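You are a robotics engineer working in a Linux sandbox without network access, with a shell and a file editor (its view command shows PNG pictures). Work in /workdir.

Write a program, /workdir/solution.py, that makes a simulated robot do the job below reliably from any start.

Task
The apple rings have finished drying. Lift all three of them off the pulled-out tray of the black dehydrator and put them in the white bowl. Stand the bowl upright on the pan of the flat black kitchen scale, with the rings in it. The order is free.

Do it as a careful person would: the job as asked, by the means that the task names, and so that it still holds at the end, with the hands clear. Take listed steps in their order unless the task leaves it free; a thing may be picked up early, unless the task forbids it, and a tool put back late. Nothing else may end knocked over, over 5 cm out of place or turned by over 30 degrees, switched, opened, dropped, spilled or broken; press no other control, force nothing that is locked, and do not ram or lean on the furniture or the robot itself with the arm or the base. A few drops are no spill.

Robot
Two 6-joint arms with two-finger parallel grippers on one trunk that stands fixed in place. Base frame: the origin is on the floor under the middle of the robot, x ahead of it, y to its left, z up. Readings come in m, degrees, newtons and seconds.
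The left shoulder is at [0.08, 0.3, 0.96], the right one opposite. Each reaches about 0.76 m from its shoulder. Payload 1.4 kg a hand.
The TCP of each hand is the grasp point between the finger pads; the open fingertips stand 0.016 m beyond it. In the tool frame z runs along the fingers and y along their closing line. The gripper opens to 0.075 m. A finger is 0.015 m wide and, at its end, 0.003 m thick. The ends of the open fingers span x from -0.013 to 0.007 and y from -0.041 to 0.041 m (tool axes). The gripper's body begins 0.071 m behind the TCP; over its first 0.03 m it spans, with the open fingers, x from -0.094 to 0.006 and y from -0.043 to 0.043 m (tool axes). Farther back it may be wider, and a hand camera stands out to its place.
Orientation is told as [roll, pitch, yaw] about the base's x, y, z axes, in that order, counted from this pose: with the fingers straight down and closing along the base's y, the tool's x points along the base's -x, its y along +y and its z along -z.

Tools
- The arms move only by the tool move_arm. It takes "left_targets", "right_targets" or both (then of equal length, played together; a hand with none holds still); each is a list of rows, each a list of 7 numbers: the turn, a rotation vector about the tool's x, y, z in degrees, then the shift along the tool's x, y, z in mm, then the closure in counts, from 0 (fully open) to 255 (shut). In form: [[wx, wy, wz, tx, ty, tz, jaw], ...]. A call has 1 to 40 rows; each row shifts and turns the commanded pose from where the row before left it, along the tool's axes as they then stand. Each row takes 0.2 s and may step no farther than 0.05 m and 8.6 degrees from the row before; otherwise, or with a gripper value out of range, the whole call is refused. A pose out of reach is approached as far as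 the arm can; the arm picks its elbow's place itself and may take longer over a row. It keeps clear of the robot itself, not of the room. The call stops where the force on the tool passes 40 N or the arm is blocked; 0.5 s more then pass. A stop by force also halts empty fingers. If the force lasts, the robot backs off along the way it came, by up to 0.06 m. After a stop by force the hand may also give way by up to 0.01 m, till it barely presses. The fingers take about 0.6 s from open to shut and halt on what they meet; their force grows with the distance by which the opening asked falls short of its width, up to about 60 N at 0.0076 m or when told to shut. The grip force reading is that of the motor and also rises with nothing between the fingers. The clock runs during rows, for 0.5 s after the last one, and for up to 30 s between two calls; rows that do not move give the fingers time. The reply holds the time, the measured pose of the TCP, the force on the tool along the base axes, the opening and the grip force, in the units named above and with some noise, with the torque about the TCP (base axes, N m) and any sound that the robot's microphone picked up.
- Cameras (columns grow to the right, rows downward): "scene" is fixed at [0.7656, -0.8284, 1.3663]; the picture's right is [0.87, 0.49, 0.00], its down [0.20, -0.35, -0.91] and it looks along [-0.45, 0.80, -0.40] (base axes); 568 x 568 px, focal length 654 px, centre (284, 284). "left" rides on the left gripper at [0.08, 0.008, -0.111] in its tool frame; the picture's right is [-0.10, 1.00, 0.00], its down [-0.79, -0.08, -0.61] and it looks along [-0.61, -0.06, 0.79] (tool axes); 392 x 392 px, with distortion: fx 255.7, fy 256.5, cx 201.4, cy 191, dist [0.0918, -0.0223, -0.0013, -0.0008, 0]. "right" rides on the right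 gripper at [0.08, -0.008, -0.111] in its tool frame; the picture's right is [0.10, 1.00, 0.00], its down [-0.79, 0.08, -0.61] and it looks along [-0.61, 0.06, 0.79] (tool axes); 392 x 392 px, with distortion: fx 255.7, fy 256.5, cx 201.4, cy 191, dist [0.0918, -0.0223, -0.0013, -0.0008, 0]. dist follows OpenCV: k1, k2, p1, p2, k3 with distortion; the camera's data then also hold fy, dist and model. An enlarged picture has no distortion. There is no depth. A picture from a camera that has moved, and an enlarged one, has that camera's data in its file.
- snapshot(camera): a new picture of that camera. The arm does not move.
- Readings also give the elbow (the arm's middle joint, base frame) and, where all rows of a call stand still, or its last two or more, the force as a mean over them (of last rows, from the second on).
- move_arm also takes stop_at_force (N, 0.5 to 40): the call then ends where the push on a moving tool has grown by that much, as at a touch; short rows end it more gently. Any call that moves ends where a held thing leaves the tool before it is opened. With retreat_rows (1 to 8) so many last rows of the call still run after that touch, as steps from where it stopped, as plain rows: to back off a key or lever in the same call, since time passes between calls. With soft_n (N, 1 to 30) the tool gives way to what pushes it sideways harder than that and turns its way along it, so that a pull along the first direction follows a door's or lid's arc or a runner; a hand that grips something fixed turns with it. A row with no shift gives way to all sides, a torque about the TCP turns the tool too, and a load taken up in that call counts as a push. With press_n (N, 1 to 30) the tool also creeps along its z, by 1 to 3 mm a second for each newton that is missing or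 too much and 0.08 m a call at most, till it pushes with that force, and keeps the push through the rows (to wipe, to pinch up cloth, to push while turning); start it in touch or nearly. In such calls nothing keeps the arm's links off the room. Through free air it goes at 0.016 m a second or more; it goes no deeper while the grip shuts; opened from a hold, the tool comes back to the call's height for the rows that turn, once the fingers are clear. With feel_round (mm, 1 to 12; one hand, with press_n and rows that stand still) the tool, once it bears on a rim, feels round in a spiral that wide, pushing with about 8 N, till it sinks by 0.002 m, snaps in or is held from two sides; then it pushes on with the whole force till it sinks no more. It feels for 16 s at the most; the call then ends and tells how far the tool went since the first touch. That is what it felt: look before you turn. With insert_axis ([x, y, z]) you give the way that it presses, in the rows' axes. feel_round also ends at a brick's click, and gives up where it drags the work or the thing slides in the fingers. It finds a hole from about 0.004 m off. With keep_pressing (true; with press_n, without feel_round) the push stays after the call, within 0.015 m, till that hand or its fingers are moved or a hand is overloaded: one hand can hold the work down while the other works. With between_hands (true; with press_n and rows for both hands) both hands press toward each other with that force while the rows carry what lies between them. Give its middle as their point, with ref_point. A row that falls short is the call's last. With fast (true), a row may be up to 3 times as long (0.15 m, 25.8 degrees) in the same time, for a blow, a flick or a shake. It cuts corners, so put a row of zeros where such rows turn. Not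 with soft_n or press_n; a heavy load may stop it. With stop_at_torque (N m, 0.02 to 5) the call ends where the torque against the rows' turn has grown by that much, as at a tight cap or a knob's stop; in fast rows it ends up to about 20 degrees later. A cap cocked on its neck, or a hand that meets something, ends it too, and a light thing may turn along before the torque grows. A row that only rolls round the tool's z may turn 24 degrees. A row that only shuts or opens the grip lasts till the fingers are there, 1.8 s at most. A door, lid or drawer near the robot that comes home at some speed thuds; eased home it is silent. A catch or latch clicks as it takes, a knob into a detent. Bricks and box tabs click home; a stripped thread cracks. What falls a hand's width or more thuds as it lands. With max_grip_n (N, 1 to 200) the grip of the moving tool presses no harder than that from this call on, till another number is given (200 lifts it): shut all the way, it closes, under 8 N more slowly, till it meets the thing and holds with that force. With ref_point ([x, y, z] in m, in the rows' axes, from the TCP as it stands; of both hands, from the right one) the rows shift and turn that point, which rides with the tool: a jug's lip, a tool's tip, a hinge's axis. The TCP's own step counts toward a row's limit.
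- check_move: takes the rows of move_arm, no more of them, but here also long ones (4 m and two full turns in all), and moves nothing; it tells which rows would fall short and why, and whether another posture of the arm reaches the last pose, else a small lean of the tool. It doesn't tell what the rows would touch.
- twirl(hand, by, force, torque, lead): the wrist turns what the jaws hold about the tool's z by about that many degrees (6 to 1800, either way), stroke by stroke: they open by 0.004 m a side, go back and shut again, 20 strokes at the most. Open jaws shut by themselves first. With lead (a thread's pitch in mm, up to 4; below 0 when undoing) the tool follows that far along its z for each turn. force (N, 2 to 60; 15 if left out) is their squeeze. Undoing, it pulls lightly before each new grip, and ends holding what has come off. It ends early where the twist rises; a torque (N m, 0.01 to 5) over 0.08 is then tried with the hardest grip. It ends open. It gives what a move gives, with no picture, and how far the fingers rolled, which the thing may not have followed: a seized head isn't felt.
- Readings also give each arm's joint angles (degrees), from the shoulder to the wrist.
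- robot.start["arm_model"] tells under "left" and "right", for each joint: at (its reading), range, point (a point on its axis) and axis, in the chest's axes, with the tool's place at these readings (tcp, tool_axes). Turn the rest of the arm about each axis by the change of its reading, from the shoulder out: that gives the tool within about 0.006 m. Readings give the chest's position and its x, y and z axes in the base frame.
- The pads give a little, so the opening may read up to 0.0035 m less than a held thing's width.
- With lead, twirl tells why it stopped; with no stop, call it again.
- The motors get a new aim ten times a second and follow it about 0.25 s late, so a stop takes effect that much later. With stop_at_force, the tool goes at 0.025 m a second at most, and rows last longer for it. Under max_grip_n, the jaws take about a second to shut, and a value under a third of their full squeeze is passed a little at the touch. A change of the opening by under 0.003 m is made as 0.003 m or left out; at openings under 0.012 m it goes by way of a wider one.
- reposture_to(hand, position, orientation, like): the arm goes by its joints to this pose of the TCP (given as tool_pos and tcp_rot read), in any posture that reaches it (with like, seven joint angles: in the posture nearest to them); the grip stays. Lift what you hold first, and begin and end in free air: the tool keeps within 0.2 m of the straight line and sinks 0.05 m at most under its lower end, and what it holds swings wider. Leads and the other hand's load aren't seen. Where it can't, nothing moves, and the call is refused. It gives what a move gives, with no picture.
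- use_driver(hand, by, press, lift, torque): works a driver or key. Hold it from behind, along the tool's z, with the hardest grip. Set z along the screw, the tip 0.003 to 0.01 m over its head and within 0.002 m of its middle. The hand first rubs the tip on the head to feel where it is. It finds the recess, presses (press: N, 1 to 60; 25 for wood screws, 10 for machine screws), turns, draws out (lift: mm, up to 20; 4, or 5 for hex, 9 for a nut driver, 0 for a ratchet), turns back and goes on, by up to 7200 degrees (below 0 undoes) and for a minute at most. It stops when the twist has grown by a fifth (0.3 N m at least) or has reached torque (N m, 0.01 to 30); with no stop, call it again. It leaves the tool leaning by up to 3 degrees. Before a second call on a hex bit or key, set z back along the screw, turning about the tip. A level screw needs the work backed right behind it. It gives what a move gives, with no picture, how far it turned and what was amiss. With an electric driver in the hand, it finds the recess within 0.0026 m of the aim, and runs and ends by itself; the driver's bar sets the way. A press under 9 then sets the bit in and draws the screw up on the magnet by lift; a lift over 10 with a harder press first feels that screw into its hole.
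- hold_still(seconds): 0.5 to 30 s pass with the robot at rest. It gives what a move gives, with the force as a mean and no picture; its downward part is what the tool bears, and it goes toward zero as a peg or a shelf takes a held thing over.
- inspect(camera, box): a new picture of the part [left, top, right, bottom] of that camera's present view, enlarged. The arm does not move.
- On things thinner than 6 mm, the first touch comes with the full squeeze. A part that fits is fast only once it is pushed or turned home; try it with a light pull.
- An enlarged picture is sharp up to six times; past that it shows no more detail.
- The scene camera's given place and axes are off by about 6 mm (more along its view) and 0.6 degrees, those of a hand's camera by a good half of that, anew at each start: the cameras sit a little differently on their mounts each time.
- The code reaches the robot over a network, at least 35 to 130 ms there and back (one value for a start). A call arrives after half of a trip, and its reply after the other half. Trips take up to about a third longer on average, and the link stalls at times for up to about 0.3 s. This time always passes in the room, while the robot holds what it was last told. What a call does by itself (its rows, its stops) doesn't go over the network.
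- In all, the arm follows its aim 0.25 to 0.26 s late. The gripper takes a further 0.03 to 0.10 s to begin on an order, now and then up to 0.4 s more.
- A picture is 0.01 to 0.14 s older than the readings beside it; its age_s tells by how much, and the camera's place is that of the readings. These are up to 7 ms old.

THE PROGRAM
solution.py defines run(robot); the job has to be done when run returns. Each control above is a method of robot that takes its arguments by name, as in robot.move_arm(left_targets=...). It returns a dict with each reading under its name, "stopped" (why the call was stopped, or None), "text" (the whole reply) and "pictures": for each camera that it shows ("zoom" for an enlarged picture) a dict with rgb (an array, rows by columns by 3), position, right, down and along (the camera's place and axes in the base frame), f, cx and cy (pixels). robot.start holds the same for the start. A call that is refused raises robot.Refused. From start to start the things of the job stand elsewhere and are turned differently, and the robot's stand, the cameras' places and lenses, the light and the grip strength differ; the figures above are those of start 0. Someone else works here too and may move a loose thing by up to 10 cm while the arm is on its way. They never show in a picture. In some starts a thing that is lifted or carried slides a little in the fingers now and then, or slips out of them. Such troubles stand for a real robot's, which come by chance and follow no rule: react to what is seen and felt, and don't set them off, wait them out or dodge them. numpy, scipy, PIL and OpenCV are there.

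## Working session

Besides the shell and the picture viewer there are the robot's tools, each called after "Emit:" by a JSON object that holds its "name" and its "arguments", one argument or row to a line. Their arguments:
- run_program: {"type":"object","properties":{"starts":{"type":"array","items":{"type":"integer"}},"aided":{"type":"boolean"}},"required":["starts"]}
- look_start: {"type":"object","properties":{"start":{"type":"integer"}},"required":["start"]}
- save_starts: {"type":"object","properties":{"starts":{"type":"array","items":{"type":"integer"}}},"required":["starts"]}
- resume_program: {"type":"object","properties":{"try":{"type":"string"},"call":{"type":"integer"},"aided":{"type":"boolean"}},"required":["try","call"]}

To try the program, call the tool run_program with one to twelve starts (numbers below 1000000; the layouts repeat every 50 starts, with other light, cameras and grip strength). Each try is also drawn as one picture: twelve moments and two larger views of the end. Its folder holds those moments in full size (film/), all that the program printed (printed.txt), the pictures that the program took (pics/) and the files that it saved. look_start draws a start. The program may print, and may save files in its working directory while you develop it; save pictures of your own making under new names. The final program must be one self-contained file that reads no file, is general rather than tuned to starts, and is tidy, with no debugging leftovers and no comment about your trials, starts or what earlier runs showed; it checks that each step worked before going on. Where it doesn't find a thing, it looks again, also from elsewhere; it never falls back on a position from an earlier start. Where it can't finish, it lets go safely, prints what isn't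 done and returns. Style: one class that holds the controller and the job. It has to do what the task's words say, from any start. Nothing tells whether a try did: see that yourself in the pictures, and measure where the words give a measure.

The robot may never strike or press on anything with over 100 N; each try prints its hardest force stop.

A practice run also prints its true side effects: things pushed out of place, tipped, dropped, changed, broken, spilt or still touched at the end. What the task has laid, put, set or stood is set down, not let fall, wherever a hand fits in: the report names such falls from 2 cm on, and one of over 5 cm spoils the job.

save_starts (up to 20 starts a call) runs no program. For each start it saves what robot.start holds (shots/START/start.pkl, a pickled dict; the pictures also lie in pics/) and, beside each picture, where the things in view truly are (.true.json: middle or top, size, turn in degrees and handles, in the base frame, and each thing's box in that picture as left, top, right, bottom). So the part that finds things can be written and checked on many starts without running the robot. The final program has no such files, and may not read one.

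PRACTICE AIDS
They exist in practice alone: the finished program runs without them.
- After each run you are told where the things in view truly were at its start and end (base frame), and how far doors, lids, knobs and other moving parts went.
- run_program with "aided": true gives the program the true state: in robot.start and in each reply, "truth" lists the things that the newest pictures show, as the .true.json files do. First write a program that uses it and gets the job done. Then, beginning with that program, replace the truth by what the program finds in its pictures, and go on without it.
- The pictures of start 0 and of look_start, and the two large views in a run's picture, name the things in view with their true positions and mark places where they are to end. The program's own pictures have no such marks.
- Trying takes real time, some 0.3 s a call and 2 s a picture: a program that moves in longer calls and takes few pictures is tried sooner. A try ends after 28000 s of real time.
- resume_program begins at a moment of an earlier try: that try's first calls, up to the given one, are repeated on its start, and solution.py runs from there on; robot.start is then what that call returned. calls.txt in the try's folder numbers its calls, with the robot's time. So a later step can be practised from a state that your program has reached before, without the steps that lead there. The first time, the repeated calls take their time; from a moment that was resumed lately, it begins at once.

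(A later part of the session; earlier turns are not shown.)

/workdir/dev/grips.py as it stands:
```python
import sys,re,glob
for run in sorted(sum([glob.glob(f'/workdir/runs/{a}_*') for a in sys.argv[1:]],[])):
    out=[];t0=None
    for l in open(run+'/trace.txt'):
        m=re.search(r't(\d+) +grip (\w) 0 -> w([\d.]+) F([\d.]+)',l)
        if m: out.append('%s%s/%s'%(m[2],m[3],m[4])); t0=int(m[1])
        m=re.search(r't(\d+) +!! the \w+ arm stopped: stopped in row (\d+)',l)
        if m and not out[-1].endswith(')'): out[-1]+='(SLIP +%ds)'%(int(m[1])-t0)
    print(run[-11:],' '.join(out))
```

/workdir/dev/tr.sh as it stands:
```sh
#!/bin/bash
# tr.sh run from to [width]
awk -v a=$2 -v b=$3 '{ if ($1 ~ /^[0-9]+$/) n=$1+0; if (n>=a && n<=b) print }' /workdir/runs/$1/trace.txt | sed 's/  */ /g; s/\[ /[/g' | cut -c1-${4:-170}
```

Emit:
{"name": "run_program", "arguments": {
  "starts": [119,121,125,129,160,168,170,173,174,177,179,182],
  "aided": true
}}

```text
start 119: the program ran to its end; ended at 471 s after 268 calls; force stops 0; side effects: apple ring was dropped, not set down; apple ring was let fall 6 cm into its place; picture: runs/017_start119/film.png
truly, at the start (base frame, m): apple ring middle [0.59, 0.145, 0.931], turned -90.0 degrees; apple ring middle [0.59, 0.25, 0.931], turned -90.0 degrees; apple ring middle [0.575, 0.06, 0.931], turned -90.0 degrees; used dish middle [0.591, -0.143, 0.944], turned -95.0 degrees; kitchen scale pan top [0.598, -0.33, 0.928], turned -90.0 degrees; kitchen scale tare button middle [0.494, -0.385, 0.929], slid to -0.0 (shut 0.0, open 0.002); kitchen scale middle [0.58, -0.33, 0.919], turned -90.0 degrees; top left unit drawer middle [0.658, 0.38, 0.781], slid to 0.0 (shut 0.0, open 0.475); bottom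 drying tray middle [0.707, 0.15, 0.931], turned -180.0 degrees; second left unit drawer middle [0.658, 0.38, 0.637], slid to -0.0 (shut 0.0, open 0.475)
truly, at the end (base frame, m): apple ring middle [0.61, -0.337, 0.945], turned 170.0 degrees; apple ring middle [0.607, -0.335, 0.951], turned -136.0 degrees; used dish middle [0.609, -0.331, 0.962], turned -131.0 degrees; kitchen scale tare button middle [0.494, -0.385, 0.929], slid to -0.0 (shut 0.0, open 0.002); kitchen scale middle [0.58, -0.33, 0.919], turned -90.0 degrees
truly, parts that move: kitchen scale tare button slides from 0 (shut) to 2 (open) mm: -0 at the start, -0 to -0 on the way, -0 at the end; top left unit drawer slides from 0 (shut) to 475 (open) mm: 0 at the start, 0 to 0 on the way, 0 at the end; second left unit drawer slides from 0 (shut) to 475 (open) mm: -0 at the start, -0 to -0 on the way, -0 at the end; dehydrator door turns from 0 (shut) to 192 (open) degrees: 192 at the start, 192 to 192 on the way, 192 at the end; left middle cupboard door turns from 0 (shut) to 108 (open) degrees: 0 at the start, 0 to 0 on the way, 0 at the end
Trying again, as the left arm stopped: stopped in row 1 (left hand): the held thing left the tool; the commanded pose is now the measured one.
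Trying again, as the left arm stopped: stopped in row 4 (left hand): the held thing left the tool; the commanded pose is now the measured one.
Not sure: no ring lies about, but only 2 were seen to go into the bowl.
calls 268 pics 77 t 470.6 cal [True, True]

start 121: the program ran to its end; ended at 222 s after 148 calls; force stops 0; side effects: none; picture: runs/017_start121/film.png
truly, at the start (base frame, m): apple ring middle [0.49, 0.145, 0.931], turned -90.0 degrees; apple ring middle [0.49, 0.25, 0.931], turned -90.0 degrees; apple ring middle [0.475, 0.06, 0.931], turned -90.0 degrees; used dish middle [0.429, -0.149, 0.944], turned 94.0 degrees; kitchen scale pan top [0.498, -0.33, 0.928], turned -90.0 degrees; kitchen scale tare button middle [0.394, -0.385, 0.929], slid to -0.0 (shut 0.0, open 0.002); kitchen scale middle [0.48, -0.33, 0.919], turned -90.0 degrees; bottom drying tray middle [0.607, 0.15, 0.931], turned -180.0 degrees; top left unit drawer middle [0.558, 0.38, 0.781], slid to 0.0 (shut 0.0, open 0.475); cutting board middle [0.63, 0.525, 0.917], turned -87.0 degrees; dehydrator door middle [0.647, 0.15, 1.243], turned to 192.0 degrees (shut 0.0, open 192.0)
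truly, at the end (base frame, m): apple ring middle [0.499, -0.333, 0.939], turned -178.0 degrees; apple ring middle [0.508, -0.318, 0.956], turned 144.0 degrees; apple ring middle [0.503, -0.312, 0.951], turned 170.0 degrees; used dish middle [0.498, -0.331, 0.962], turned 44.0 degrees; kitchen scale tare button middle [0.394, -0.385, 0.929], slid to -0.0 (shut 0.0, open 0.002); kitchen scale middle [0.48, -0.33, 0.919], turned -90.0 degrees; bottom drying tray middle [0.607, 0.15, 0.931], turned -180.0 degrees; dehydrator door middle [0.647, 0.15, 1.243], turned to 192.0 degrees (shut 0.0, open 192.0); cutting board middle [0.63, 0.525, 0.917], turned -87.0 degrees
truly, parts that move: kitchen scale tare button slides from 0 (shut) to 2 (open) mm: -0 at the start, -0 to -0 on the way, -0 at the end; top left unit drawer slides from 0 (shut) to 475 (open) mm: 0 at the start, 0 to 0 on the way, 0 at the end; dehydrator door turns from 0 (shut) to 192 (open) degrees: 192 at the start, 192 to 192 on the way, 192 at the end; second left unit drawer slides from 0 (shut) to 475 (open) mm: -0 at the start, -0 to -0 on the way, -0 at the end; left middle cupboard door turns from 0 (shut) to 108 (open) degrees: 0 at the start, 0 to 0 on the way, 0 at the end
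Trying again, as the right arm stopped: stopped in row 9 (right hand): the held thing left the tool; the commanded pose is now the measured one.
calls 148 pics 41 t 221.2 cal [True, True]

start 125: the program ran to its end; ended at 293 s after 208 calls; force stops 0; side effects: none; picture: runs/017_start125/film.png
truly, at the start (base frame, m): apple ring middle [0.59, 0.195, 0.931], turned -90.0 degrees; used dish top [0.487, -0.104, 0.918], turned -1.0 degrees; apple ring middle [0.59, 0.3, 0.931], turned -90.0 degrees; apple ring middle [0.575, 0.11, 0.931], turned -90.0 degrees; used dish middle [0.487, -0.104, 0.944], turned -1.0 degrees; kitchen scale pan top [0.598, -0.28, 0.928], turned -90.0 degrees; kitchen scale tare button middle [0.494, -0.335, 0.929], slid to -0.0 (shut 0.0, open 0.002); kitchen scale middle [0.58, -0.28, 0.919], turned -90.0 degrees; top left unit drawer middle [0.658, 0.43, 0.781], slid to 0.0 (shut 0.0, open 0.475); bottom drying tray middle [0.707, 0.2, 0.931], turned -180.0 degrees; right middle cupboard door middle [0.459, -0.495, 0.511], turned to 0.0 degrees (shut 0.0, open 108.0); second left unit drawer middle [0.658, 0.43, 0.637], slid to -0.0 (shut 0.0, open 0.475)
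truly, at the end (base frame, m): apple ring middle [0.606, -0.282, 0.945], turned -139.0 degrees; apple ring middle [0.608, -0.288, 0.951], turned -171.0 degrees; apple ring middle [0.607, -0.278, 0.939], turned -140.0 degrees; used dish middle [0.606, -0.278, 0.962], turned -31.0 degrees; kitchen scale tare button middle [0.494, -0.335, 0.929], slid to -0.0 (shut 0.0, open 0.002); kitchen scale middle [0.58, -0.28, 0.919], turned -90.0 degrees; bottom drying tray middle [0.707, 0.2, 0.931], turned -180.0 degrees
truly, parts that move: kitchen scale tare button slides from 0 (shut) to 2 (open) mm: -0 at the start, -0 to -0 on the way, -0 at the end; top left unit drawer slides from 0 (shut) to 475 (open) mm: 0 at the start, 0 to 0 on the way, 0 at the end; right middle cupboard door turns from 0 (shut) to 108 (open) degrees: 0 at the start, 0 to 0 on the way, 0 at the end; second left unit drawer slides from 0 (shut) to 475 (open) mm: -0 at the start, -0 to -0 on the way, -0 at the end; dehydrator door turns from 0 (shut) to 192 (open) degrees: 192 at the start, 192 to 192 on the way, 192 at the end; left middle cupboard door turns from 0 (shut) to 108 (open) degrees: 0 at the start, 0 to 0 on the way, 0 at the end
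Trying again, as the left arm stopped: stopped in row 8 (left hand): the held thing left the tool; the commanded pose is now the measured one.
Trying again, as the left arm stopped: stopped in row 4 (left hand): the held thing left the tool; the commanded pose is now the measured one.
Trying again, as the left arm stopped: stopped in row 3 (left hand): the held thing left the tool; the commanded pose is now the measured one.
calls 208 pics 49 t 288.8 cal [True, True]

start 129: the program ran to its end; ended at 354 s after 235 calls; force stops 0; side effects: none; picture: runs/017_start129/film.png
truly, at the start (base frame, m): apple ring middle [0.59, 0.145, 0.931], turned -90.0 degrees; used dish top [0.486, -0.145, 0.918], turned -85.0 degrees; apple ring middle [0.59, 0.25, 0.931], turned -90.0 degrees; apple ring middle [0.575, 0.06, 0.931], turned -90.0 degrees; used dish middle [0.486, -0.145, 0.944], turned -85.0 degrees; kitchen scale pan top [0.598, -0.33, 0.928], turned -90.0 degrees; kitchen scale tare button middle [0.494, -0.385, 0.929], slid to -0.0 (shut 0.0, open 0.002); kitchen scale middle [0.58, -0.33, 0.919], turned -90.0 degrees; top left unit drawer middle [0.658, 0.38, 0.781], slid to 0.0 (shut 0.0, open 0.475); bottom drying tray middle [0.707, 0.15, 0.931], turned -180.0 degrees; second left unit drawer middle [0.658, 0.38, 0.637], slid to -0.0 (shut 0.0, open 0.475)
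truly, at the end (base frame, m): apple ring middle [0.599, -0.307, 0.945], turned -145.0 degrees; used dish top [0.6, -0.311, 0.936], turned -86.0 degrees; apple ring middle [0.606, -0.31, 0.951], turned 155.0 degrees; apple ring middle [0.602, -0.31, 0.939], turned -121.0 degrees; used dish middle [0.6, -0.311, 0.962], turned -86.0 degrees; kitchen scale pan top [0.598, -0.33, 0.928], turned -90.0 degrees; kitchen scale tare button middle [0.494, -0.385, 0.929], slid to -0.0 (shut 0.0, open 0.002); kitchen scale middle [0.58, -0.33, 0.919], turned -90.0 degrees
truly, parts that move: kitchen scale tare button slides from 0 (shut) to 2 (open) mm: -0 at the start, -0 to -0 on the way, -0 at the end; top left unit drawer slides from 0 (shut) to 475 (open) mm: 0 at the start, 0 to 0 on the way, 0 at the end; second left unit drawer slides from 0 (shut) to 475 (open) mm: -0 at the start, -0 to -0 on the way, -0 at the end; dehydrator door turns from 0 (shut) to 192 (open) degrees: 192 at the start, 192 to 192 on the way, 192 at the end; left middle cupboard door turns from 0 (shut) to 108 (open) degrees: 0 at the start, 0 to 0 on the way, 0 at the end
Trying again, as the right arm stopped: stopped in row 7 (right hand): the held thing left the tool; the commanded pose is now the measured one.
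Trying again, as the right arm stopped: stopped in row 8 (right hand): the held thing left the tool; the commanded pose is now the measured one.
Trying again, as the right arm stopped: stopped in row 4 (right hand): the held thing left the tool; the commanded pose is now the measured one.
calls 235 pics 62 t 353.5 cal [True, True]

start 160: the program ran to its end; ended at 248 s after 166 calls; force stops 0; side effects: none; picture: runs/017_start160/film.png
truly, at the start (base frame, m): apple ring middle [0.59, 0.145, 0.931], turned -90.0 degrees; apple ring middle [0.59, 0.25, 0.931], turned -90.0 degrees; apple ring middle [0.575, 0.06, 0.931], turned -90.0 degrees; used dish middle [0.545, -0.141, 0.944], turned -88.0 degrees; kitchen scale pan top [0.598, -0.33, 0.928], turned -90.0 degrees; kitchen scale tare button middle [0.494, -0.385, 0.929], slid to -0.0 (shut 0.0, open 0.002); kitchen scale middle [0.58, -0.33, 0.919], turned -90.0 degrees; top left unit drawer middle [0.658, 0.38, 0.781], slid to 0.0 (shut 0.0, open 0.475); bottom drying tray middle [0.707, 0.15, 0.931], turned -180.0 degrees; second left unit drawer middle [0.658, 0.38, 0.637], slid to -0.0 (shut 0.0, open 0.475)
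truly, at the end (base frame, m): apple ring middle [0.607, -0.347, 0.945], turned -143.0 degrees; used dish top [0.606, -0.341, 0.936], turned -114.0 degrees; apple ring middle [0.609, -0.353, 0.951], turned -139.0 degrees; apple ring middle [0.606, -0.342, 0.939], turned -142.0 degrees; used dish middle [0.606, -0.341, 0.962], turned -114.0 degrees; kitchen scale pan top [0.598, -0.33, 0.928], turned -90.0 degrees; kitchen scale tare button middle [0.494, -0.385, 0.929], slid to -0.0 (shut 0.0, open 0.002); kitchen scale middle [0.58, -0.33, 0.919], turned -90.0 degrees
truly, parts that move: kitchen scale tare button slides from 0 (shut) to 2 (open) mm: -0 at the start, -0 to -0 on the way, -0 at the end; top left unit drawer slides from 0 (shut) to 475 (open) mm: 0 at the start, 0 to 0 on the way, 0 at the end; second left unit drawer slides from 0 (shut) to 475 (open) mm: -0 at the start, -0 to -0 on the way, -0 at the end; dehydrator door turns from 0 (shut) to 192 (open) degrees: 192 at the start, 192 to 192 on the way, 192 at the end; left middle cupboard door turns from 0 (shut) to 108 (open) degrees: 0 at the start, 0 to 0 on the way, 0 at the end
calls 166 pics 42 t 243.4 cal [True, True]

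start 168: the program ran to its end; ended at 217 s after 149 calls; force stops 0; side effects: none; picture: runs/017_start168/film.png
truly, at the start (base frame, m): apple ring middle [0.59, 0.245, 0.931], turned -90.0 degrees; apple ring middle [0.59, 0.35, 0.931], turned -90.0 degrees; apple ring middle [0.575, 0.16, 0.931], turned -90.0 degrees; used dish middle [0.525, -0.05, 0.944], turned -95.0 degrees; kitchen scale pan top [0.598, -0.23, 0.928], turned -90.0 degrees; kitchen scale tare button middle [0.494, -0.285, 0.929], slid to -0.0 (shut 0.0, open 0.002); kitchen scale middle [0.58, -0.23, 0.919], turned -90.0 degrees; bottom drying tray middle [0.707, 0.25, 0.931], turned -180.0 degrees; top left unit drawer middle [0.658, 0.48, 0.781], slid to 0.0 (shut 0.0, open 0.475); right middle cupboard door middle [0.459, -0.445, 0.511], turned to 0.0 degrees (shut 0.0, open 108.0)
truly, at the end (base frame, m): apple ring middle [0.6, -0.236, 0.945], turned -133.0 degrees; apple ring middle [0.602, -0.236, 0.951], turned -163.0 degrees; apple ring middle [0.599, -0.231, 0.939], turned -133.0 degrees; used dish middle [0.598, -0.231, 0.962], turned -124.0 degrees; kitchen scale tare button middle [0.494, -0.285, 0.929], slid to -0.0 (shut 0.0, open 0.002); kitchen scale middle [0.58, -0.23, 0.919], turned -90.0 degrees; bottom drying tray middle [0.708, 0.25, 0.931], turned 180.0 degrees
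truly, parts that move: kitchen scale tare button slides from 0 (shut) to 2 (open) mm: -0 at the start, -0 to -0 on the way, -0 at the end; top left unit drawer slides from 0 (shut) to 475 (open) mm: 0 at the start, 0 to 0 on the way, 0 at the end; right middle cupboard door turns from 0 (shut) to 108 (open) degrees: 0 at the start, 0 to 0 on the way, 0 at the end; dehydrator door turns from 0 (shut) to 192 (open) degrees: 192 at the start, 192 to 192 on the way, 192 at the end; left middle cupboard door turns from 0 (shut) to 108 (open) degrees: 0 at the start, 0 to 0 on the way, 0 at the end; second left unit drawer slides from 0 (shut) to 475 (open) mm: -0 at the start, -0 to -0 on the way, -0 at the end
Trying again, as the ring is not between the fingers.
calls 149 pics 38 t 214.4 cal [True, True]

start 170: the program ran to its end; ended at 202 s after 120 calls; force stops 0; side effects: none; picture: runs/017_start170/film.png
truly, at the start (base frame, m): apple ring middle [0.54, 0.245, 0.931], turned -90.0 degrees; apple ring middle [0.54, 0.35, 0.931], turned -90.0 degrees; apple ring middle [0.525, 0.16, 0.931], turned -90.0 degrees; used dish middle [0.541, -0.041, 0.944], turned -5.0 degrees; kitchen scale pan top [0.548, -0.23, 0.928], turned -90.0 degrees; kitchen scale tare button middle [0.444, -0.285, 0.929], slid to -0.0 (shut 0.0, open 0.002); kitchen scale middle [0.53, -0.23, 0.919], turned -90.0 degrees; bottom drying tray middle [0.657, 0.25, 0.931], turned -180.0 degrees; top left unit drawer middle [0.608, 0.48, 0.781], slid to 0.0 (shut 0.0, open 0.475); right middle cupboard door middle [0.409, -0.445, 0.511], turned to 0.0 degrees (shut 0.0, open 108.0); second left unit drawer middle [0.608, 0.48, 0.637], slid to -0.0 (shut 0.0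, open 0.475)
truly, at the end (base frame, m): apple ring middle [0.555, -0.215, 0.945], turned -147.0 degrees; used dish top [0.55, -0.212, 0.936], turned -35.0 degrees; apple ring middle [0.557, -0.221, 0.951], turned -160.0 degrees; apple ring middle [0.552, -0.212, 0.939], turned -135.0 degrees; used dish middle [0.55, -0.212, 0.962], turned -35.0 degrees; kitchen scale pan top [0.548, -0.23, 0.928], turned -90.0 degrees; kitchen scale tare button middle [0.444, -0.285, 0.929], slid to -0.0 (shut 0.0, open 0.002); kitchen scale middle [0.53, -0.23, 0.919], turned -90.0 degrees; bottom drying tray middle [0.657, 0.25, 0.931], turned -180.0 degrees; dehydrator door middle [0.697, 0.25, 1.243], turned to 192.0 degrees (shut 0.0, open 192.0)
truly, parts that move: kitchen scale tare button slides from 0 (shut) to 2 (open) mm: -0 at the start, -0 to -0 on the way, -0 at the end; top left unit drawer slides from 0 (shut) to 475 (open) mm: 0 at the start, 0 to 0 on the way, 0 at the end; right middle cupboard door turns from 0 (shut) to 108 (open) degrees: 0 at the start, 0 to 0 on the way, 0 at the end; second left unit drawer slides from 0 (shut) to 475 (open) mm: -0 at the start, -0 to -0 on the way, -0 at the end; dehydrator door turns from 0 (shut) to 192 (open) degrees: 192 at the start, 192 to 192 on the way, 192 at the end
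Trying again, as the right arm stopped: stopped in row 11 (right hand): the held thing left the tool; the commanded pose is now the measured one.
calls 120 pics 35 t 201.5 cal [True, True]

start 173: the program ran to its end; ended at 175 s after 136 calls; force stops 0; side effects: none; picture: runs/017_start173/film.png
truly, at the start (base frame, m): apple ring middle [0.49, 0.145, 0.931], turned -90.0 degrees; apple ring middle [0.49, 0.25, 0.931], turned -90.0 degrees; apple ring middle [0.475, 0.06, 0.931], turned -90.0 degrees; used dish middle [0.453, -0.151, 0.944], turned -89.0 degrees; kitchen scale pan top [0.498, -0.33, 0.928], turned -90.0 degrees; kitchen scale tare button middle [0.394, -0.385, 0.929], slid to -0.0 (shut 0.0, open 0.002); kitchen scale middle [0.48, -0.33, 0.919], turned -90.0 degrees; bottom drying tray middle [0.607, 0.15, 0.931], turned -180.0 degrees; top left unit drawer middle [0.558, 0.38, 0.781], slid to 0.0 (shut 0.0, open 0.475); cutting board middle [0.63, 0.525, 0.917], turned -87.0 degrees; dehydrator door middle [0.647, 0.15, 1.243], turned to 192.0 degrees (shut 0.0, open 192.0)
truly, at the end (base frame, m): apple ring middle [0.511, -0.341, 0.945], turned -154.0 degrees; apple ring middle [0.514, -0.348, 0.951], turned -149.0 degrees; apple ring middle [0.512, -0.338, 0.939], turned -152.0 degrees; used dish middle [0.511, -0.336, 0.962], turned -123.0 degrees; kitchen scale tare button middle [0.394, -0.385, 0.929], slid to -0.0 (shut 0.0, open 0.002); kitchen scale middle [0.48, -0.33, 0.919], turned -90.0 degrees; bottom drying tray middle [0.607, 0.15, 0.931], turned -180.0 degrees; dehydrator door middle [0.647, 0.15, 1.243], turned to 192.0 degrees (shut 0.0, open 192.0); cutting board middle [0.63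, 0.525, 0.917], turned -87.0 degrees
truly, parts that move: kitchen scale tare button slides from 0 (shut) to 2 (open) mm: -0 at the start, -0 to -0 on the way, -0 at the end; top left unit drawer slides from 0 (shut) to 475 (open) mm: 0 at the start, 0 to 0 on the way, 0 at the end; dehydrator door turns from 0 (shut) to 192 (open) degrees: 192 at the start, 192 to 192 on the way, 192 at the end; left middle cupboard door turns from 0 (shut) to 108 (open) degrees: 0 at the start, 0 to 0 on the way, 0 at the end; second left unit drawer slides from 0 (shut) to 475 (open) mm: -0 at the start, -0 to -0 on the way, -0 at the end
calls 136 pics 34 t 171.0 cal [True, True]

start 174: the program ran to its end; ended at 175 s after 123 calls; force stops 0; side effects: none; picture: runs/017_start174/film.png
truly, at the start (base frame, m): apple ring middle [0.49, 0.145, 0.931], turned -90.0 degrees; apple ring middle [0.49, 0.25, 0.931], turned -90.0 degrees; apple ring middle [0.475, 0.06, 0.931], turned -90.0 degrees; used dish middle [0.448, -0.147, 0.944], turned 83.0 degrees; kitchen scale pan top [0.498, -0.33, 0.928], turned -90.0 degrees; kitchen scale tare button middle [0.394, -0.385, 0.929], slid to -0.0 (shut 0.0, open 0.002); kitchen scale middle [0.48, -0.33, 0.919], turned -90.0 degrees; bottom drying tray middle [0.607, 0.15, 0.931], turned -180.0 degrees; top left unit drawer middle [0.558, 0.38, 0.781], slid to 0.0 (shut 0.0, open 0.475); cutting board middle [0.63, 0.525, 0.917], turned -87.0 degrees; dehydrator door middle [0.647, 0.15, 1.243], turned to 192.0 degrees (shut 0.0, open 192.0)
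truly, at the end (base frame, m): apple ring middle [0.503, -0.333, 0.939], turned -150.0 degrees; used dish top [0.503, -0.331, 0.936], turned 51.0 degrees; apple ring middle [0.505, -0.344, 0.951], turned -148.0 degrees; apple ring middle [0.502, -0.335, 0.945], turned -151.0 degrees; used dish middle [0.503, -0.331, 0.962], turned 51.0 degrees; kitchen scale tare button middle [0.394, -0.385, 0.929], slid to -0.0 (shut 0.0, open 0.002); kitchen scale middle [0.48, -0.33, 0.919], turned -90.0 degrees; bottom drying tray middle [0.607, 0.15, 0.931], turned -180.0 degrees; dehydrator door middle [0.647, 0.15, 1.243], turned to 192.0 degrees (shut 0.0, open 192.0); cutting board middle [0.63, 0.525, 0.917], turned -87.0 degrees
truly, parts that move: kitchen scale tare button slides from 0 (shut) to 2 (open) mm: -0 at the start, -0 to -0 on the way, -0 at the end; top left unit drawer slides from 0 (shut) to 475 (open) mm: 0 at the start, 0 to 0 on the way, 0 at the end; dehydrator door turns from 0 (shut) to 192 (open) degrees: 192 at the start, 192 to 192 on the way, 192 at the end; sealer lid turns from 0 (shut) to 100 (open) degrees: -0 at the start, -0 to -0 on the way, -0 at the end
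calls 123 pics 34 t 173.9 cal [True, True]

start 177: the program ran to its end; ended at 207 s after 141 calls; force stops 0; side effects: none; picture: runs/017_start177/film.png
truly, at the start (base frame, m): apple ring middle [0.54, 0.245, 0.931], turned -90.0 degrees; apple ring middle [0.54, 0.35, 0.931], turned -90.0 degrees; apple ring middle [0.525, 0.16, 0.931], turned -90.0 degrees; used dish middle [0.526, -0.049, 0.944], turned -97.0 degrees; kitchen scale pan top [0.548, -0.23, 0.928], turned -90.0 degrees; kitchen scale tare button middle [0.444, -0.285, 0.929], slid to -0.0 (shut 0.0, open 0.002); kitchen scale middle [0.53, -0.23, 0.919], turned -90.0 degrees; bottom drying tray middle [0.657, 0.25, 0.931], turned -180.0 degrees; top left unit drawer middle [0.608, 0.48, 0.781], slid to 0.0 (shut 0.0, open 0.475); right middle cupboard door middle [0.409, -0.445, 0.511], turned to 0.0 degrees (shut 0.0, open 108.0); second left unit drawer middle [0.608, 0.48, 0.637], slid to -0.0 (shut 0.0, open 0.475)
truly, at the end (base frame, m): apple ring middle [0.557, -0.231, 0.939], turned -130.0 degrees; used dish top [0.557, -0.229, 0.936], turned -123.0 degrees; apple ring middle [0.555, -0.227, 0.945], turned -162.0 degrees; apple ring middle [0.555, -0.239, 0.951], turned -132.0 degrees; used dish middle [0.557, -0.229, 0.962], turned -123.0 degrees; kitchen scale pan top [0.548, -0.23, 0.928], turned -90.0 degrees; kitchen scale tare button middle [0.444, -0.285, 0.929], slid to -0.0 (shut 0.0, open 0.002); kitchen scale middle [0.53, -0.23, 0.919], turned -90.0 degrees; bottom drying tray middle [0.657, 0.25, 0.931], turned -180.0 degrees; dehydrator door middle [0.697, 0.25, 1.243], turned to 192.0 degrees (shut 0.0, open 192.0)
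truly, parts that move: kitchen scale tare button slides from 0 (shut) to 2 (open) mm: -0 at the start, -0 to -0 on the way, -0 at the end; top left unit drawer slides from 0 (shut) to 475 (open) mm: 0 at the start, 0 to 0 on the way, 0 at the end; right middle cupboard door turns from 0 (shut) to 108 (open) degrees: 0 at the start, 0 to 0 on the way, 0 at the end; second left unit drawer slides from 0 (shut) to 475 (open) mm: -0 at the start, -0 to -0 on the way, -0 at the end; dehydrator door turns from 0 (shut) to 192 (open) degrees: 192 at the start, 192 to 192 on the way, 192 at the end
calls 141 pics 39 t 202.9 cal [True, True]

start 179: the program ran to its end; ended at 208 s after 142 calls; force stops 0; side effects: none; picture: runs/017_start179/film.png
truly, at the start (base frame, m): apple ring middle [0.59, 0.145, 0.931], turned -90.0 degrees; used dish top [0.486, -0.145, 0.918], turned -85.0 degrees; apple ring middle [0.59, 0.25, 0.931], turned -90.0 degrees; apple ring middle [0.575, 0.06, 0.931], turned -90.0 degrees; used dish middle [0.486, -0.145, 0.944], turned -85.0 degrees; kitchen scale pan top [0.598, -0.33, 0.928], turned -90.0 degrees; kitchen scale tare button middle [0.494, -0.385, 0.929], slid to -0.0 (shut 0.0, open 0.002); kitchen scale middle [0.58, -0.33, 0.919], turned -90.0 degrees; top left unit drawer middle [0.658, 0.38, 0.781], slid to 0.0 (shut 0.0, open 0.475); bottom drying tray middle [0.707, 0.15, 0.931], turned -180.0 degrees; second left unit drawer middle [0.658, 0.38, 0.637], slid to -0.0 (shut 0.0, open 0.475)
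truly, at the end (base frame, m): apple ring middle [0.608, -0.334, 0.945], turned -143.0 degrees; used dish top [0.608, -0.332, 0.936], turned -118.0 degrees; apple ring middle [0.606, -0.339, 0.951], turned -161.0 degrees; apple ring middle [0.608, -0.331, 0.939], turned -142.0 degrees; used dish middle [0.608, -0.332, 0.962], turned -118.0 degrees; kitchen scale pan top [0.598, -0.33, 0.928], turned -90.0 degrees; kitchen scale tare button middle [0.494, -0.385, 0.929], slid to -0.0 (shut 0.0, open 0.002); kitchen scale middle [0.58, -0.33, 0.919], turned -90.0 degrees
truly, parts that move: kitchen scale tare button slides from 0 (shut) to 2 (open) mm: -0 at the start, -0 to -0 on the way, -0 at the end; top left unit drawer slides from 0 (shut) to 475 (open) mm: 0 at the start, 0 to 0 on the way, 0 at the end; second left unit drawer slides from 0 (shut) to 475 (open) mm: -0 at the start, -0 to -0 on the way, -0 at the end; dehydrator door turns from 0 (shut) to 192 (open) degrees: 192 at the start, 192 to 192 on the way, 192 at the end; left middle cupboard door turns from 0 (shut) to 108 (open) degrees: 0 at the start, 0 to 0 on the way, 0 at the end
calls 142 pics 37 t 207.1 cal [True, True]

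start 182: the program ran to its end; ended at 179 s after 128 calls; force stops 0; side effects: none; picture: runs/017_start182/film.png
truly, at the start (base frame, m): apple ring middle [0.49, 0.145, 0.931], turned -90.0 degrees; apple ring middle [0.49, 0.25, 0.931], turned -90.0 degrees; apple ring middle [0.475, 0.06, 0.931], turned -90.0 degrees; used dish middle [0.425, -0.144, 0.944], turned 86.0 degrees; kitchen scale pan top [0.498, -0.33, 0.928], turned -90.0 degrees; kitchen scale tare button middle [0.394, -0.385, 0.929], slid to -0.0 (shut 0.0, open 0.002); kitchen scale middle [0.48, -0.33, 0.919], turned -90.0 degrees; bottom drying tray middle [0.607, 0.15, 0.931], turned -180.0 degrees; top left unit drawer middle [0.558, 0.38, 0.781], slid to 0.0 (shut 0.0, open 0.475); cutting board middle [0.63, 0.525, 0.917], turned -87.0 degrees; dehydrator door middle [0.647, 0.15, 1.243], turned to 192.0 degrees (shut 0.0, open 192.0)
truly, at the end (base frame, m): apple ring middle [0.51, -0.333, 0.945], turned -153.0 degrees; apple ring middle [0.508, -0.336, 0.951], turned -169.0 degrees; apple ring middle [0.507, -0.333, 0.939], turned -158.0 degrees; used dish middle [0.508, -0.332, 0.962], turned 54.0 degrees; kitchen scale tare button middle [0.394, -0.385, 0.929], slid to -0.0 (shut 0.0, open 0.002); kitchen scale middle [0.48, -0.33, 0.919], turned -90.0 degrees; bottom drying tray middle [0.607, 0.15, 0.931], turned -180.0 degrees; dehydrator door middle [0.647, 0.15, 1.243], turned to 192.0 degrees (shut 0.0, open 192.0)
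truly, parts that move: kitchen scale tare button slides from 0 (shut) to 2 (open) mm: -0 at the start, -0 to -0 on the way, -0 at the end; top left unit drawer slides from 0 (shut) to 475 (open) mm: 0 at the start, 0 to 0 on the way, 0 at the end; dehydrator door turns from 0 (shut) to 192 (open) degrees: 192 at the start, 192 to 192 on the way, 192 at the end; second left unit drawer slides from 0 (shut) to 475 (open) mm: -0 at the start, -0 to -0 on the way, -0 at the end; left middle cupboard door turns from 0 (shut) to 108 (open) degrees: 0 at the start, 0 to 0 on the way, 0 at the end
calls 128 pics 33 t 176.3 cal [True, True]
```

```bash
cd /workdir/dev && python3 grips.py 017; for n in $(grep '!!' ../runs/017_start119/trace.txt | awk '{print $1}' | uniq); do ./tr.sh 017_start119 $((n-12)) $n 900 | grep -v 'CLEAR\|!!' | sed 's/left_wrist_torque[^|]*|//; s/| left_joint.*left hand/ .. /' | cut -c1-250; echo ---; done; n=$(grep '!!' ../runs/017_start168/trace.txt | awk '{print $1}' | uniq | head -1); ./tr.sh 017_start168 $((n-14)) $((n+8)) 170 | grep -v CLEAR
```

```text
17_start119 r12.2/30.1 l56.8/2.9 l57.1/17.2(SLIP +2s) l58.5/5.6 l63.9/3.6(SLIP +11s) r11.6/29.9
17_start121 l58.4/6.0 l58.0/7.1 l58.6/6.4 r11.2/33.3(SLIP +8s) r10.4/31.5
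17_start125 l58.9/5.5 l58.7/5.8 l63.9/4.5(SLIP +5s) l63.7/5.3(SLIP +5s) l59.4/3.4(SLIP +2s) l63.5/3.9 r11.3/30.1
17_start129 l58.2/4.7 r12.0/27.5 l58.2/4.4 l63.8/4.1 r12.0/27.3(SLIP +7s) r11.7/28.3(SLIP +6s) r10.8/32.7(SLIP +8s)
17_start160 r10.4/30.3 l58.3/5.1 l58.3/5.8 l58.5/6.2 r11.5/30.7
17_start168 l56.4/2.5 l0.0/0.1 l58.0/5.8 l63.6/4.0 r12.0/31.8
17_start170 l56.4/17.1 l63.7/2.3 l63.5/3.4 r12.0/28.0(SLIP +7s)
17_start173 l58.2/4.9 l58.2/4.8 l58.4/5.1 r12.2/30.5
17_start174 l58.5/4.8 l58.5/4.8 l58.5/5.5 r12.2/29.2
17_start177 l58.3/5.1 l63.7/3.1 l59.4/2.6 r10.3/30.9
17_start179 l58.5/5.7 l58.5/5.1 l63.8/4.3 r11.0/30.1
17_start182 l58.5/5.9 l58.5/5.6 l63.6/3.5 r12.3/31.1
86 t118 go l [571.1 64.7 987.7] tilt38 n5 err [-0.4 -0.4 -1.8] 0.3deg trail [-0.1 0.3 -3.8] w74.5
87 t118 FIND l ring [580.5 62.1 929. ] s0.95 tilt[-0. 0.1] e[2.5 3.1 -5. ];
88 t119 go l [574.4 65. 961.9] tilt38 n1 err [-1.6 -0.7 -1.7] 0.5deg trail [1.5 1. -2.1] w74.5
89 t119 FIND l ring [582.1 63.1 929.3] s0.95 tilt[0.1 -0.5] e[4.1 4.1 -4.7];
91 t122 go l [576.1 65.6 940.2] tilt38 n2 err [0.4 -0.2 0.4] 0.3deg trail [0.7 2.9 -9.4] w74.5
93 t124 grip l 0 -> w57.1 F17.2
 TEXT time: 126.0 | left_tool_pos: [0.5751, 0.068, 0.962] | left_tcp_rot: [0.4, -38.5, -24.5] | left_wrist_force: [-1.0, -0.3, -0.7] |  left_grip_width: 0.0445 | left_gripper_force: 0.1  .. ): the held thing left the tool; the commanded pose is 
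95 t126 go l [576.1 65.6 968.2] tilt38 n2 err [-1. 2.4 -6.2] 0.5deg trail [0. 0. 0.] w44.5
---
150 t187 go l [584.2 250.9 939.8] tilt38 n6 err [1.2 -0.4 0.1] 0.4deg trail [-9.1 1. -9.1] w75.1
152 t190 grip l 0 -> w63.9 F3.6
154 t192 go l [584.2 250.9 967.8] tilt38 n2 err [-0.5 -0.5 -1.5] 0.7deg trail [1.8 -0.7 6.9] w63.9
154 t192 _PUT_RING left
156 t195 go l [583.7 60.4 972.9] tilt40 n2 err [1.2 0. 0.7] 0.2deg trail [-0.9 -0.3 -6.1] w63.9
157 t196 go l [584.9 60.4 1012.9] tilt40 n1 err [0.1 0.1 0.5] 0.3deg trail [-1. -0.4 -6.6] w63.9
158 t198 go l [492.6 -89.6 1007.9] tilt42 n1 err [-0.6 1.3 0.9] 0.3deg trail [-0.4 -1.7 -7.5] w63.9
159 t198 FIND l bowl [512.6 -106.1 907.7] s0.86 tilt[0.6 -1. ] e[1.6 3.9 -2.3];
 TEXT time: 201.3 | left_tool_pos: [0.505, -0.1011, 0.9813] | left_tcp_rot: [0.2, -42.9, -42.2] | left_wrist_force: [-0.5, 1.1, -1.0] |  left_grip_width: 0.0354 | left_gripper_force: 0.0  .. ): the held thing left the tool; the commanded pos
160 t201 go l [517.9 -111.8 955.6] tilt44 n1 err [-12.9 10.7 25.7] 0.5deg trail [0. 0. 0.] w35.4
---
40 t49 grip l 75 -> w74.7 F0.1
40 t49 _PICK_RING left
41 t51 go l [516.3 244.9 1055.3] tilt30 n1 err [-1.1 3.2 10.6] 1.4deg trail [0.1 -0.3 -2.6] w74.7
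42 t51 FIND l ring [587.4 349.3 935.2] s0.98 tilt[-0.5 1.2] e[-2.6 -0.7 1.2]; [589.2 245.8 931.4] s0.97 tilt[-1. 1.6] e[-0.8 0.8 -2.6];
42 t51 FIND l bowl ('true', [0.525, -0.05, 0.944], 0)
42 t51 FIND l bowl ('true', [0.525, -0.05, 0.944], 0)
43 t56 go l [580.1 250.1 1035. ] tilt38 n1 err [-2.1 0.2 3.2] 0.3deg trail [2.2 -0.4 -5.8] w74.7
46 t58 go l [580.1 250.1 990.9] tilt38 n3 err [-0. 0.1 -0.1] 0.1deg trail [-0.4 -1. 9. ] w74.7
47 t58 FIND l ring [590.6 247. 930.8] s0.93 tilt[-0.3 -0.5] e[0.6 2. -3.2]; [613.6 358.9 921.1] s0.89 tilt[-4.2 -1.4] e[23.6 8.9 -12.9];
47 t58 FIND l bowl ('true', [0.525, -0.05, 0.944], 0)
47 t58 FIND l bowl ('true', [0.525, -0.05, 0.944], 0)
49 t65 go l [583.5 247.2 963.6] tilt38 n2 err [-0.1 0.4 3.4] 0.8deg trail [-0. -2.8 -4. ] w74.7
50 t65 FIND l ring [591. 244.6 930.5] s0.97 tilt[0.1 -0.6] e[1. -0.4 -3.5]; [629.1 361.3 916.8] s0.87 tilt[-4.4 -2.3] e[39.1 11.3 -17.2];
50 t65 FIND l bowl ('true', [0.525, -0.05, 0.944], 0)
52 t70 go l [584.5 245. 941.5] tilt38 n2 err [0.6 -0.6 1.4] 0.3deg trail [-0.5 -1.5 -7.9] w74.5
54 t76 grip l 0 -> w0.0 F0.1
54 t76 !! the ring is not between the fingers
56 t81 grip l 25 -> w25.0 F0.0
57 t82 go l [587.3 243.3 1035. ] tilt39 n1 err [-4.8 0.6 -3.5] 0.7deg trail [2.1 -1. -3.7] w25.0
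58 t85 grip l 75 -> w74.7 F0.0
59 t87 go l [300. 300.1 1055. ] tilt15 n1 err [4.8 0.7 -3.2] 0.4deg trail [-2.6 -1.3 -0.9] w74.7
59 t87 grip r 75 -> w75.0 F0.0
59 t87 _PICK_RING left
60 t88 go l [524.7 240.6 1054.3] tilt30 n1 err [-4.7 2.1 0.9] 0.4deg trail [2.1 -3.4 -1.8] w74.7
61 t88 FIND l ring [627.5 238.8 927.9] s0.96 tilt[-0.9 0.1] e[-1.5 0.8 -7.1]; [585.6 349.7 933.9] s0.96 tilt[0.5 0.3] e[-4.4 -0.3 -0.1];
61 t88 FIND l bowl ('true', [0.525, -0.05, 0.944], 0)
61 t88 FIND l bowl ('true', [0.525, -0.05, 0.944], 0)
62 t94 go l [618.9 239.8 1035. ] tilt38 n1 err [-6.5 -2.7 0.2] 0.5deg trail [5.7 -0.4 -2. ] w74.7
```

```bash
cd /workdir/dev && ls && cat mk.sh && wc -l final.py && cat p_head.py p_init.py
```

```text
a.png
b.png
base.py
cam.py
e1.py
e2.py
e3.py
ends.py
feat.pkl
feat_a.pkl
feat_b.pkl
final.py
grips.py
jt.py
kin.py
lg.py
m0.png
m1.png
meas.py
mk.sh
mont.py
p_head.py
p_init.py
p_init0.py
p_job.py
p_move.py
p_see.py
ringfit0.py
ringfit1.py
ringfit2.py
see.py
slip.sh
sub.py
t74.py
t_b.py
t_feat.py
t_feat2.py
t_hand.py
t_held.py
t_pre.py
t_room.py
t_sc.py
t_sc2.py
t_scene.py
tail_dev.py
tipfit.py
tr.sh
truth.py
vw.py
#!/bin/bash
cd /workdir/dev
cat p_head.py p_init.py p_move.py p_see.py p_job.py > final.py
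if [ "$1" = final ]; then cp final.py ../solution.py; else cat final.py tail_dev.py > ../solution.py; fi
python3 -m py_compile ../solution.py && rm -rf ../__pycache__
1065 final.py
"""Puts the dried apple rings into the bowl and stands the bowl on the kitchen scale.

Things are found by fitting their outlines to the edges in a picture.  The arms'
readings are some degrees and millimetres off, so every grip and every set-down is
steered by that hand's own camera, which is first calibrated on the fingertips.
Lengths are in metres, angles in degrees, places in the base frame.
"""
from types import SimpleNamespace

import cv2
import numpy as np
from scipy.spatial.transform import Rotation

HANDS = ("left", "right")
UP = np.array([0.0, 0.0, 1.0])
FINGERS_DOWN = np.diag([-1.0, 1.0, -1.0])

# The workplace: the stretch of counter to search, and a height that clears what stands on it.
COUNTER_Z = 0.91
HEIGHT_DOUBT = 0.03
WORK_ZONE = np.array([[0.28, -0.70], [0.85, 0.60]])
TRAVEL_Z = COUNTER_Z + 0.125

# The things.  A ring's place is the middle of its upper face, the bowl's the middle
# of its foot, the scale's the middle of its top.
RING_COUNT = 3
RING_RADIUS = 0.032
BOWL_RADIUS = 0.0748
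BOWL_WALL = 0.004
BOWL_RIM_Z = 0.067
BOWL_SPHERE_Z = 0.072
BOWL_FOOT_RADIUS = 0.034
BOWL_WALL_SLOPE = 20.0
BOWL_PROFILE = ((0.036, 0.0), (0.058, 0.024), (0.071, 0.046), (0.077, 0.070))
SCALE_HALF = np.array([0.110, 0.085])
SCALE_CORNER_RADIUS = 0.022
SCALE_HEIGHT = 0.018
SCALE_DISPLAY = np.array([[-0.100, -0.030], [-0.0756, -0.030], [-0.0756, 0.030], [-0.100, 0.030]])
PAN_OFFSET = 0.018
PAN_HALF = 0.07
TRAY_HEIGHT = 0.031
RING_GRIP_N = 4
BOWL_GRIP_N = 35

# The gripper, in tool axes.  Finger points are measured from the finger's inner face.
# The footprint is what the tilted hand covers, seen from above with the fingertips at the origin.
FULL_OPENING = 0.075
SHUT = 255
FINGERTIP = np.array([0.004, 0.0, 0.016])
PINCH_DEPTH = 0.0042
FINGER_OUTLINE = np.array([[0.006, 0.0067, -0.008], [0.005, 0.0036, 0.0145], [0.0053, 0.0023, 0.016],
                           [0.0053, 0.0, 0.016], [-0.0055, -0.001, 0.010], [-0.0142, -0.001, -0.001]])
FINGER_HULL = np.array([[0.007, 0.0, 0.016], [0.007, 0.004, 0.016], [-0.007, 0.0, 0.016], [-0.02, 0.0, 0.0],
                        [-0.09, 0.0, -0.05], [-0.09, 0.02, -0.06], [0.007, 0.0, -0.06], [0.007, 0.026, -0.058]])
BODY_HULL = np.array([[x, y, z] for x in (-0.094, 0.007) for y in (-0.065, 0.065) for z in (-0.1, -0.05)])
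GRIPPER_FOOTPRINT = np.array([[0.0, 0.043, 0.0], [0.0, -0.043, 0.0], [-0.03, 0.055, 0.0], [-0.03, -0.055, 0.0],
                              [-0.06, 0.06, 0.0], [-0.06, -0.06, 0.0], [-0.14, 0.02, 0.0], [-0.14, -0.02, 0.0]])
CLEAR_SIGHT = np.array([-0.29, 0.0, 0.957])
HELD_BOWL_SPHERE = np.array([-0.006, 0.073, 0.005])

# The arms: a posture with the elbow up, and the least bend that the elbow is to keep.
POSTURE = np.array([0.0, 30.0, 0.0, 80.0, 20.0, 90.0, 0.0])
ELBOW, LEAST_ELBOW_BEND = 3, 28.0


class AppleRingJob:
    """The controller and the job.  A step that goes wrong raises RuntimeError and is tried afresh."""

    def __init__(self, robot):
        self.robot = robot
        self.reading = robot.start
        self.models = self._models()
        self.arms = {hand: self._arm(hand) for hand in HANDS}
        self.bowl = self.scale = self.bowl_brought_to = self.scale_missed_at = None
        self.loose_rings, self.missed_grips = [], []
        self.rings_in_bowl = 0
        self.counter_searched = False

    def _arm(self, hand):
        """One arm's build, and what is known about its state."""
        start = self.robot.start
        model, picture = start["arm_model"][hand], start["pictures"][hand]
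        chest, chest_axes = np.array(start["chest position"]), np.array(start["chest axes"])
        place, axes = self._read(hand)
        limits = np.array(model["range"], float)
        limits[ELBOW, 0] = LEAST_ELBOW_BEND
        camera = axes.T @ (picture["position"] - place)
        return SimpleNamespace(
            angles=np.array(model["at"]), limits=limits, points=chest + model["point"] @ chest_axes,
            directions=model["axis"] @ chest_axes, tcp=chest + model["tcp"] @ chest_axes,
            tool=(model["tool_axes"] @ chest_axes).T, aim=(place, axes), jaw=0, lean=np.eye(3), held=None,
            camera_axes=axes.T @ self._camera_axes(picture), camera_given=camera, camera_place=camera, calibrated=False)
```

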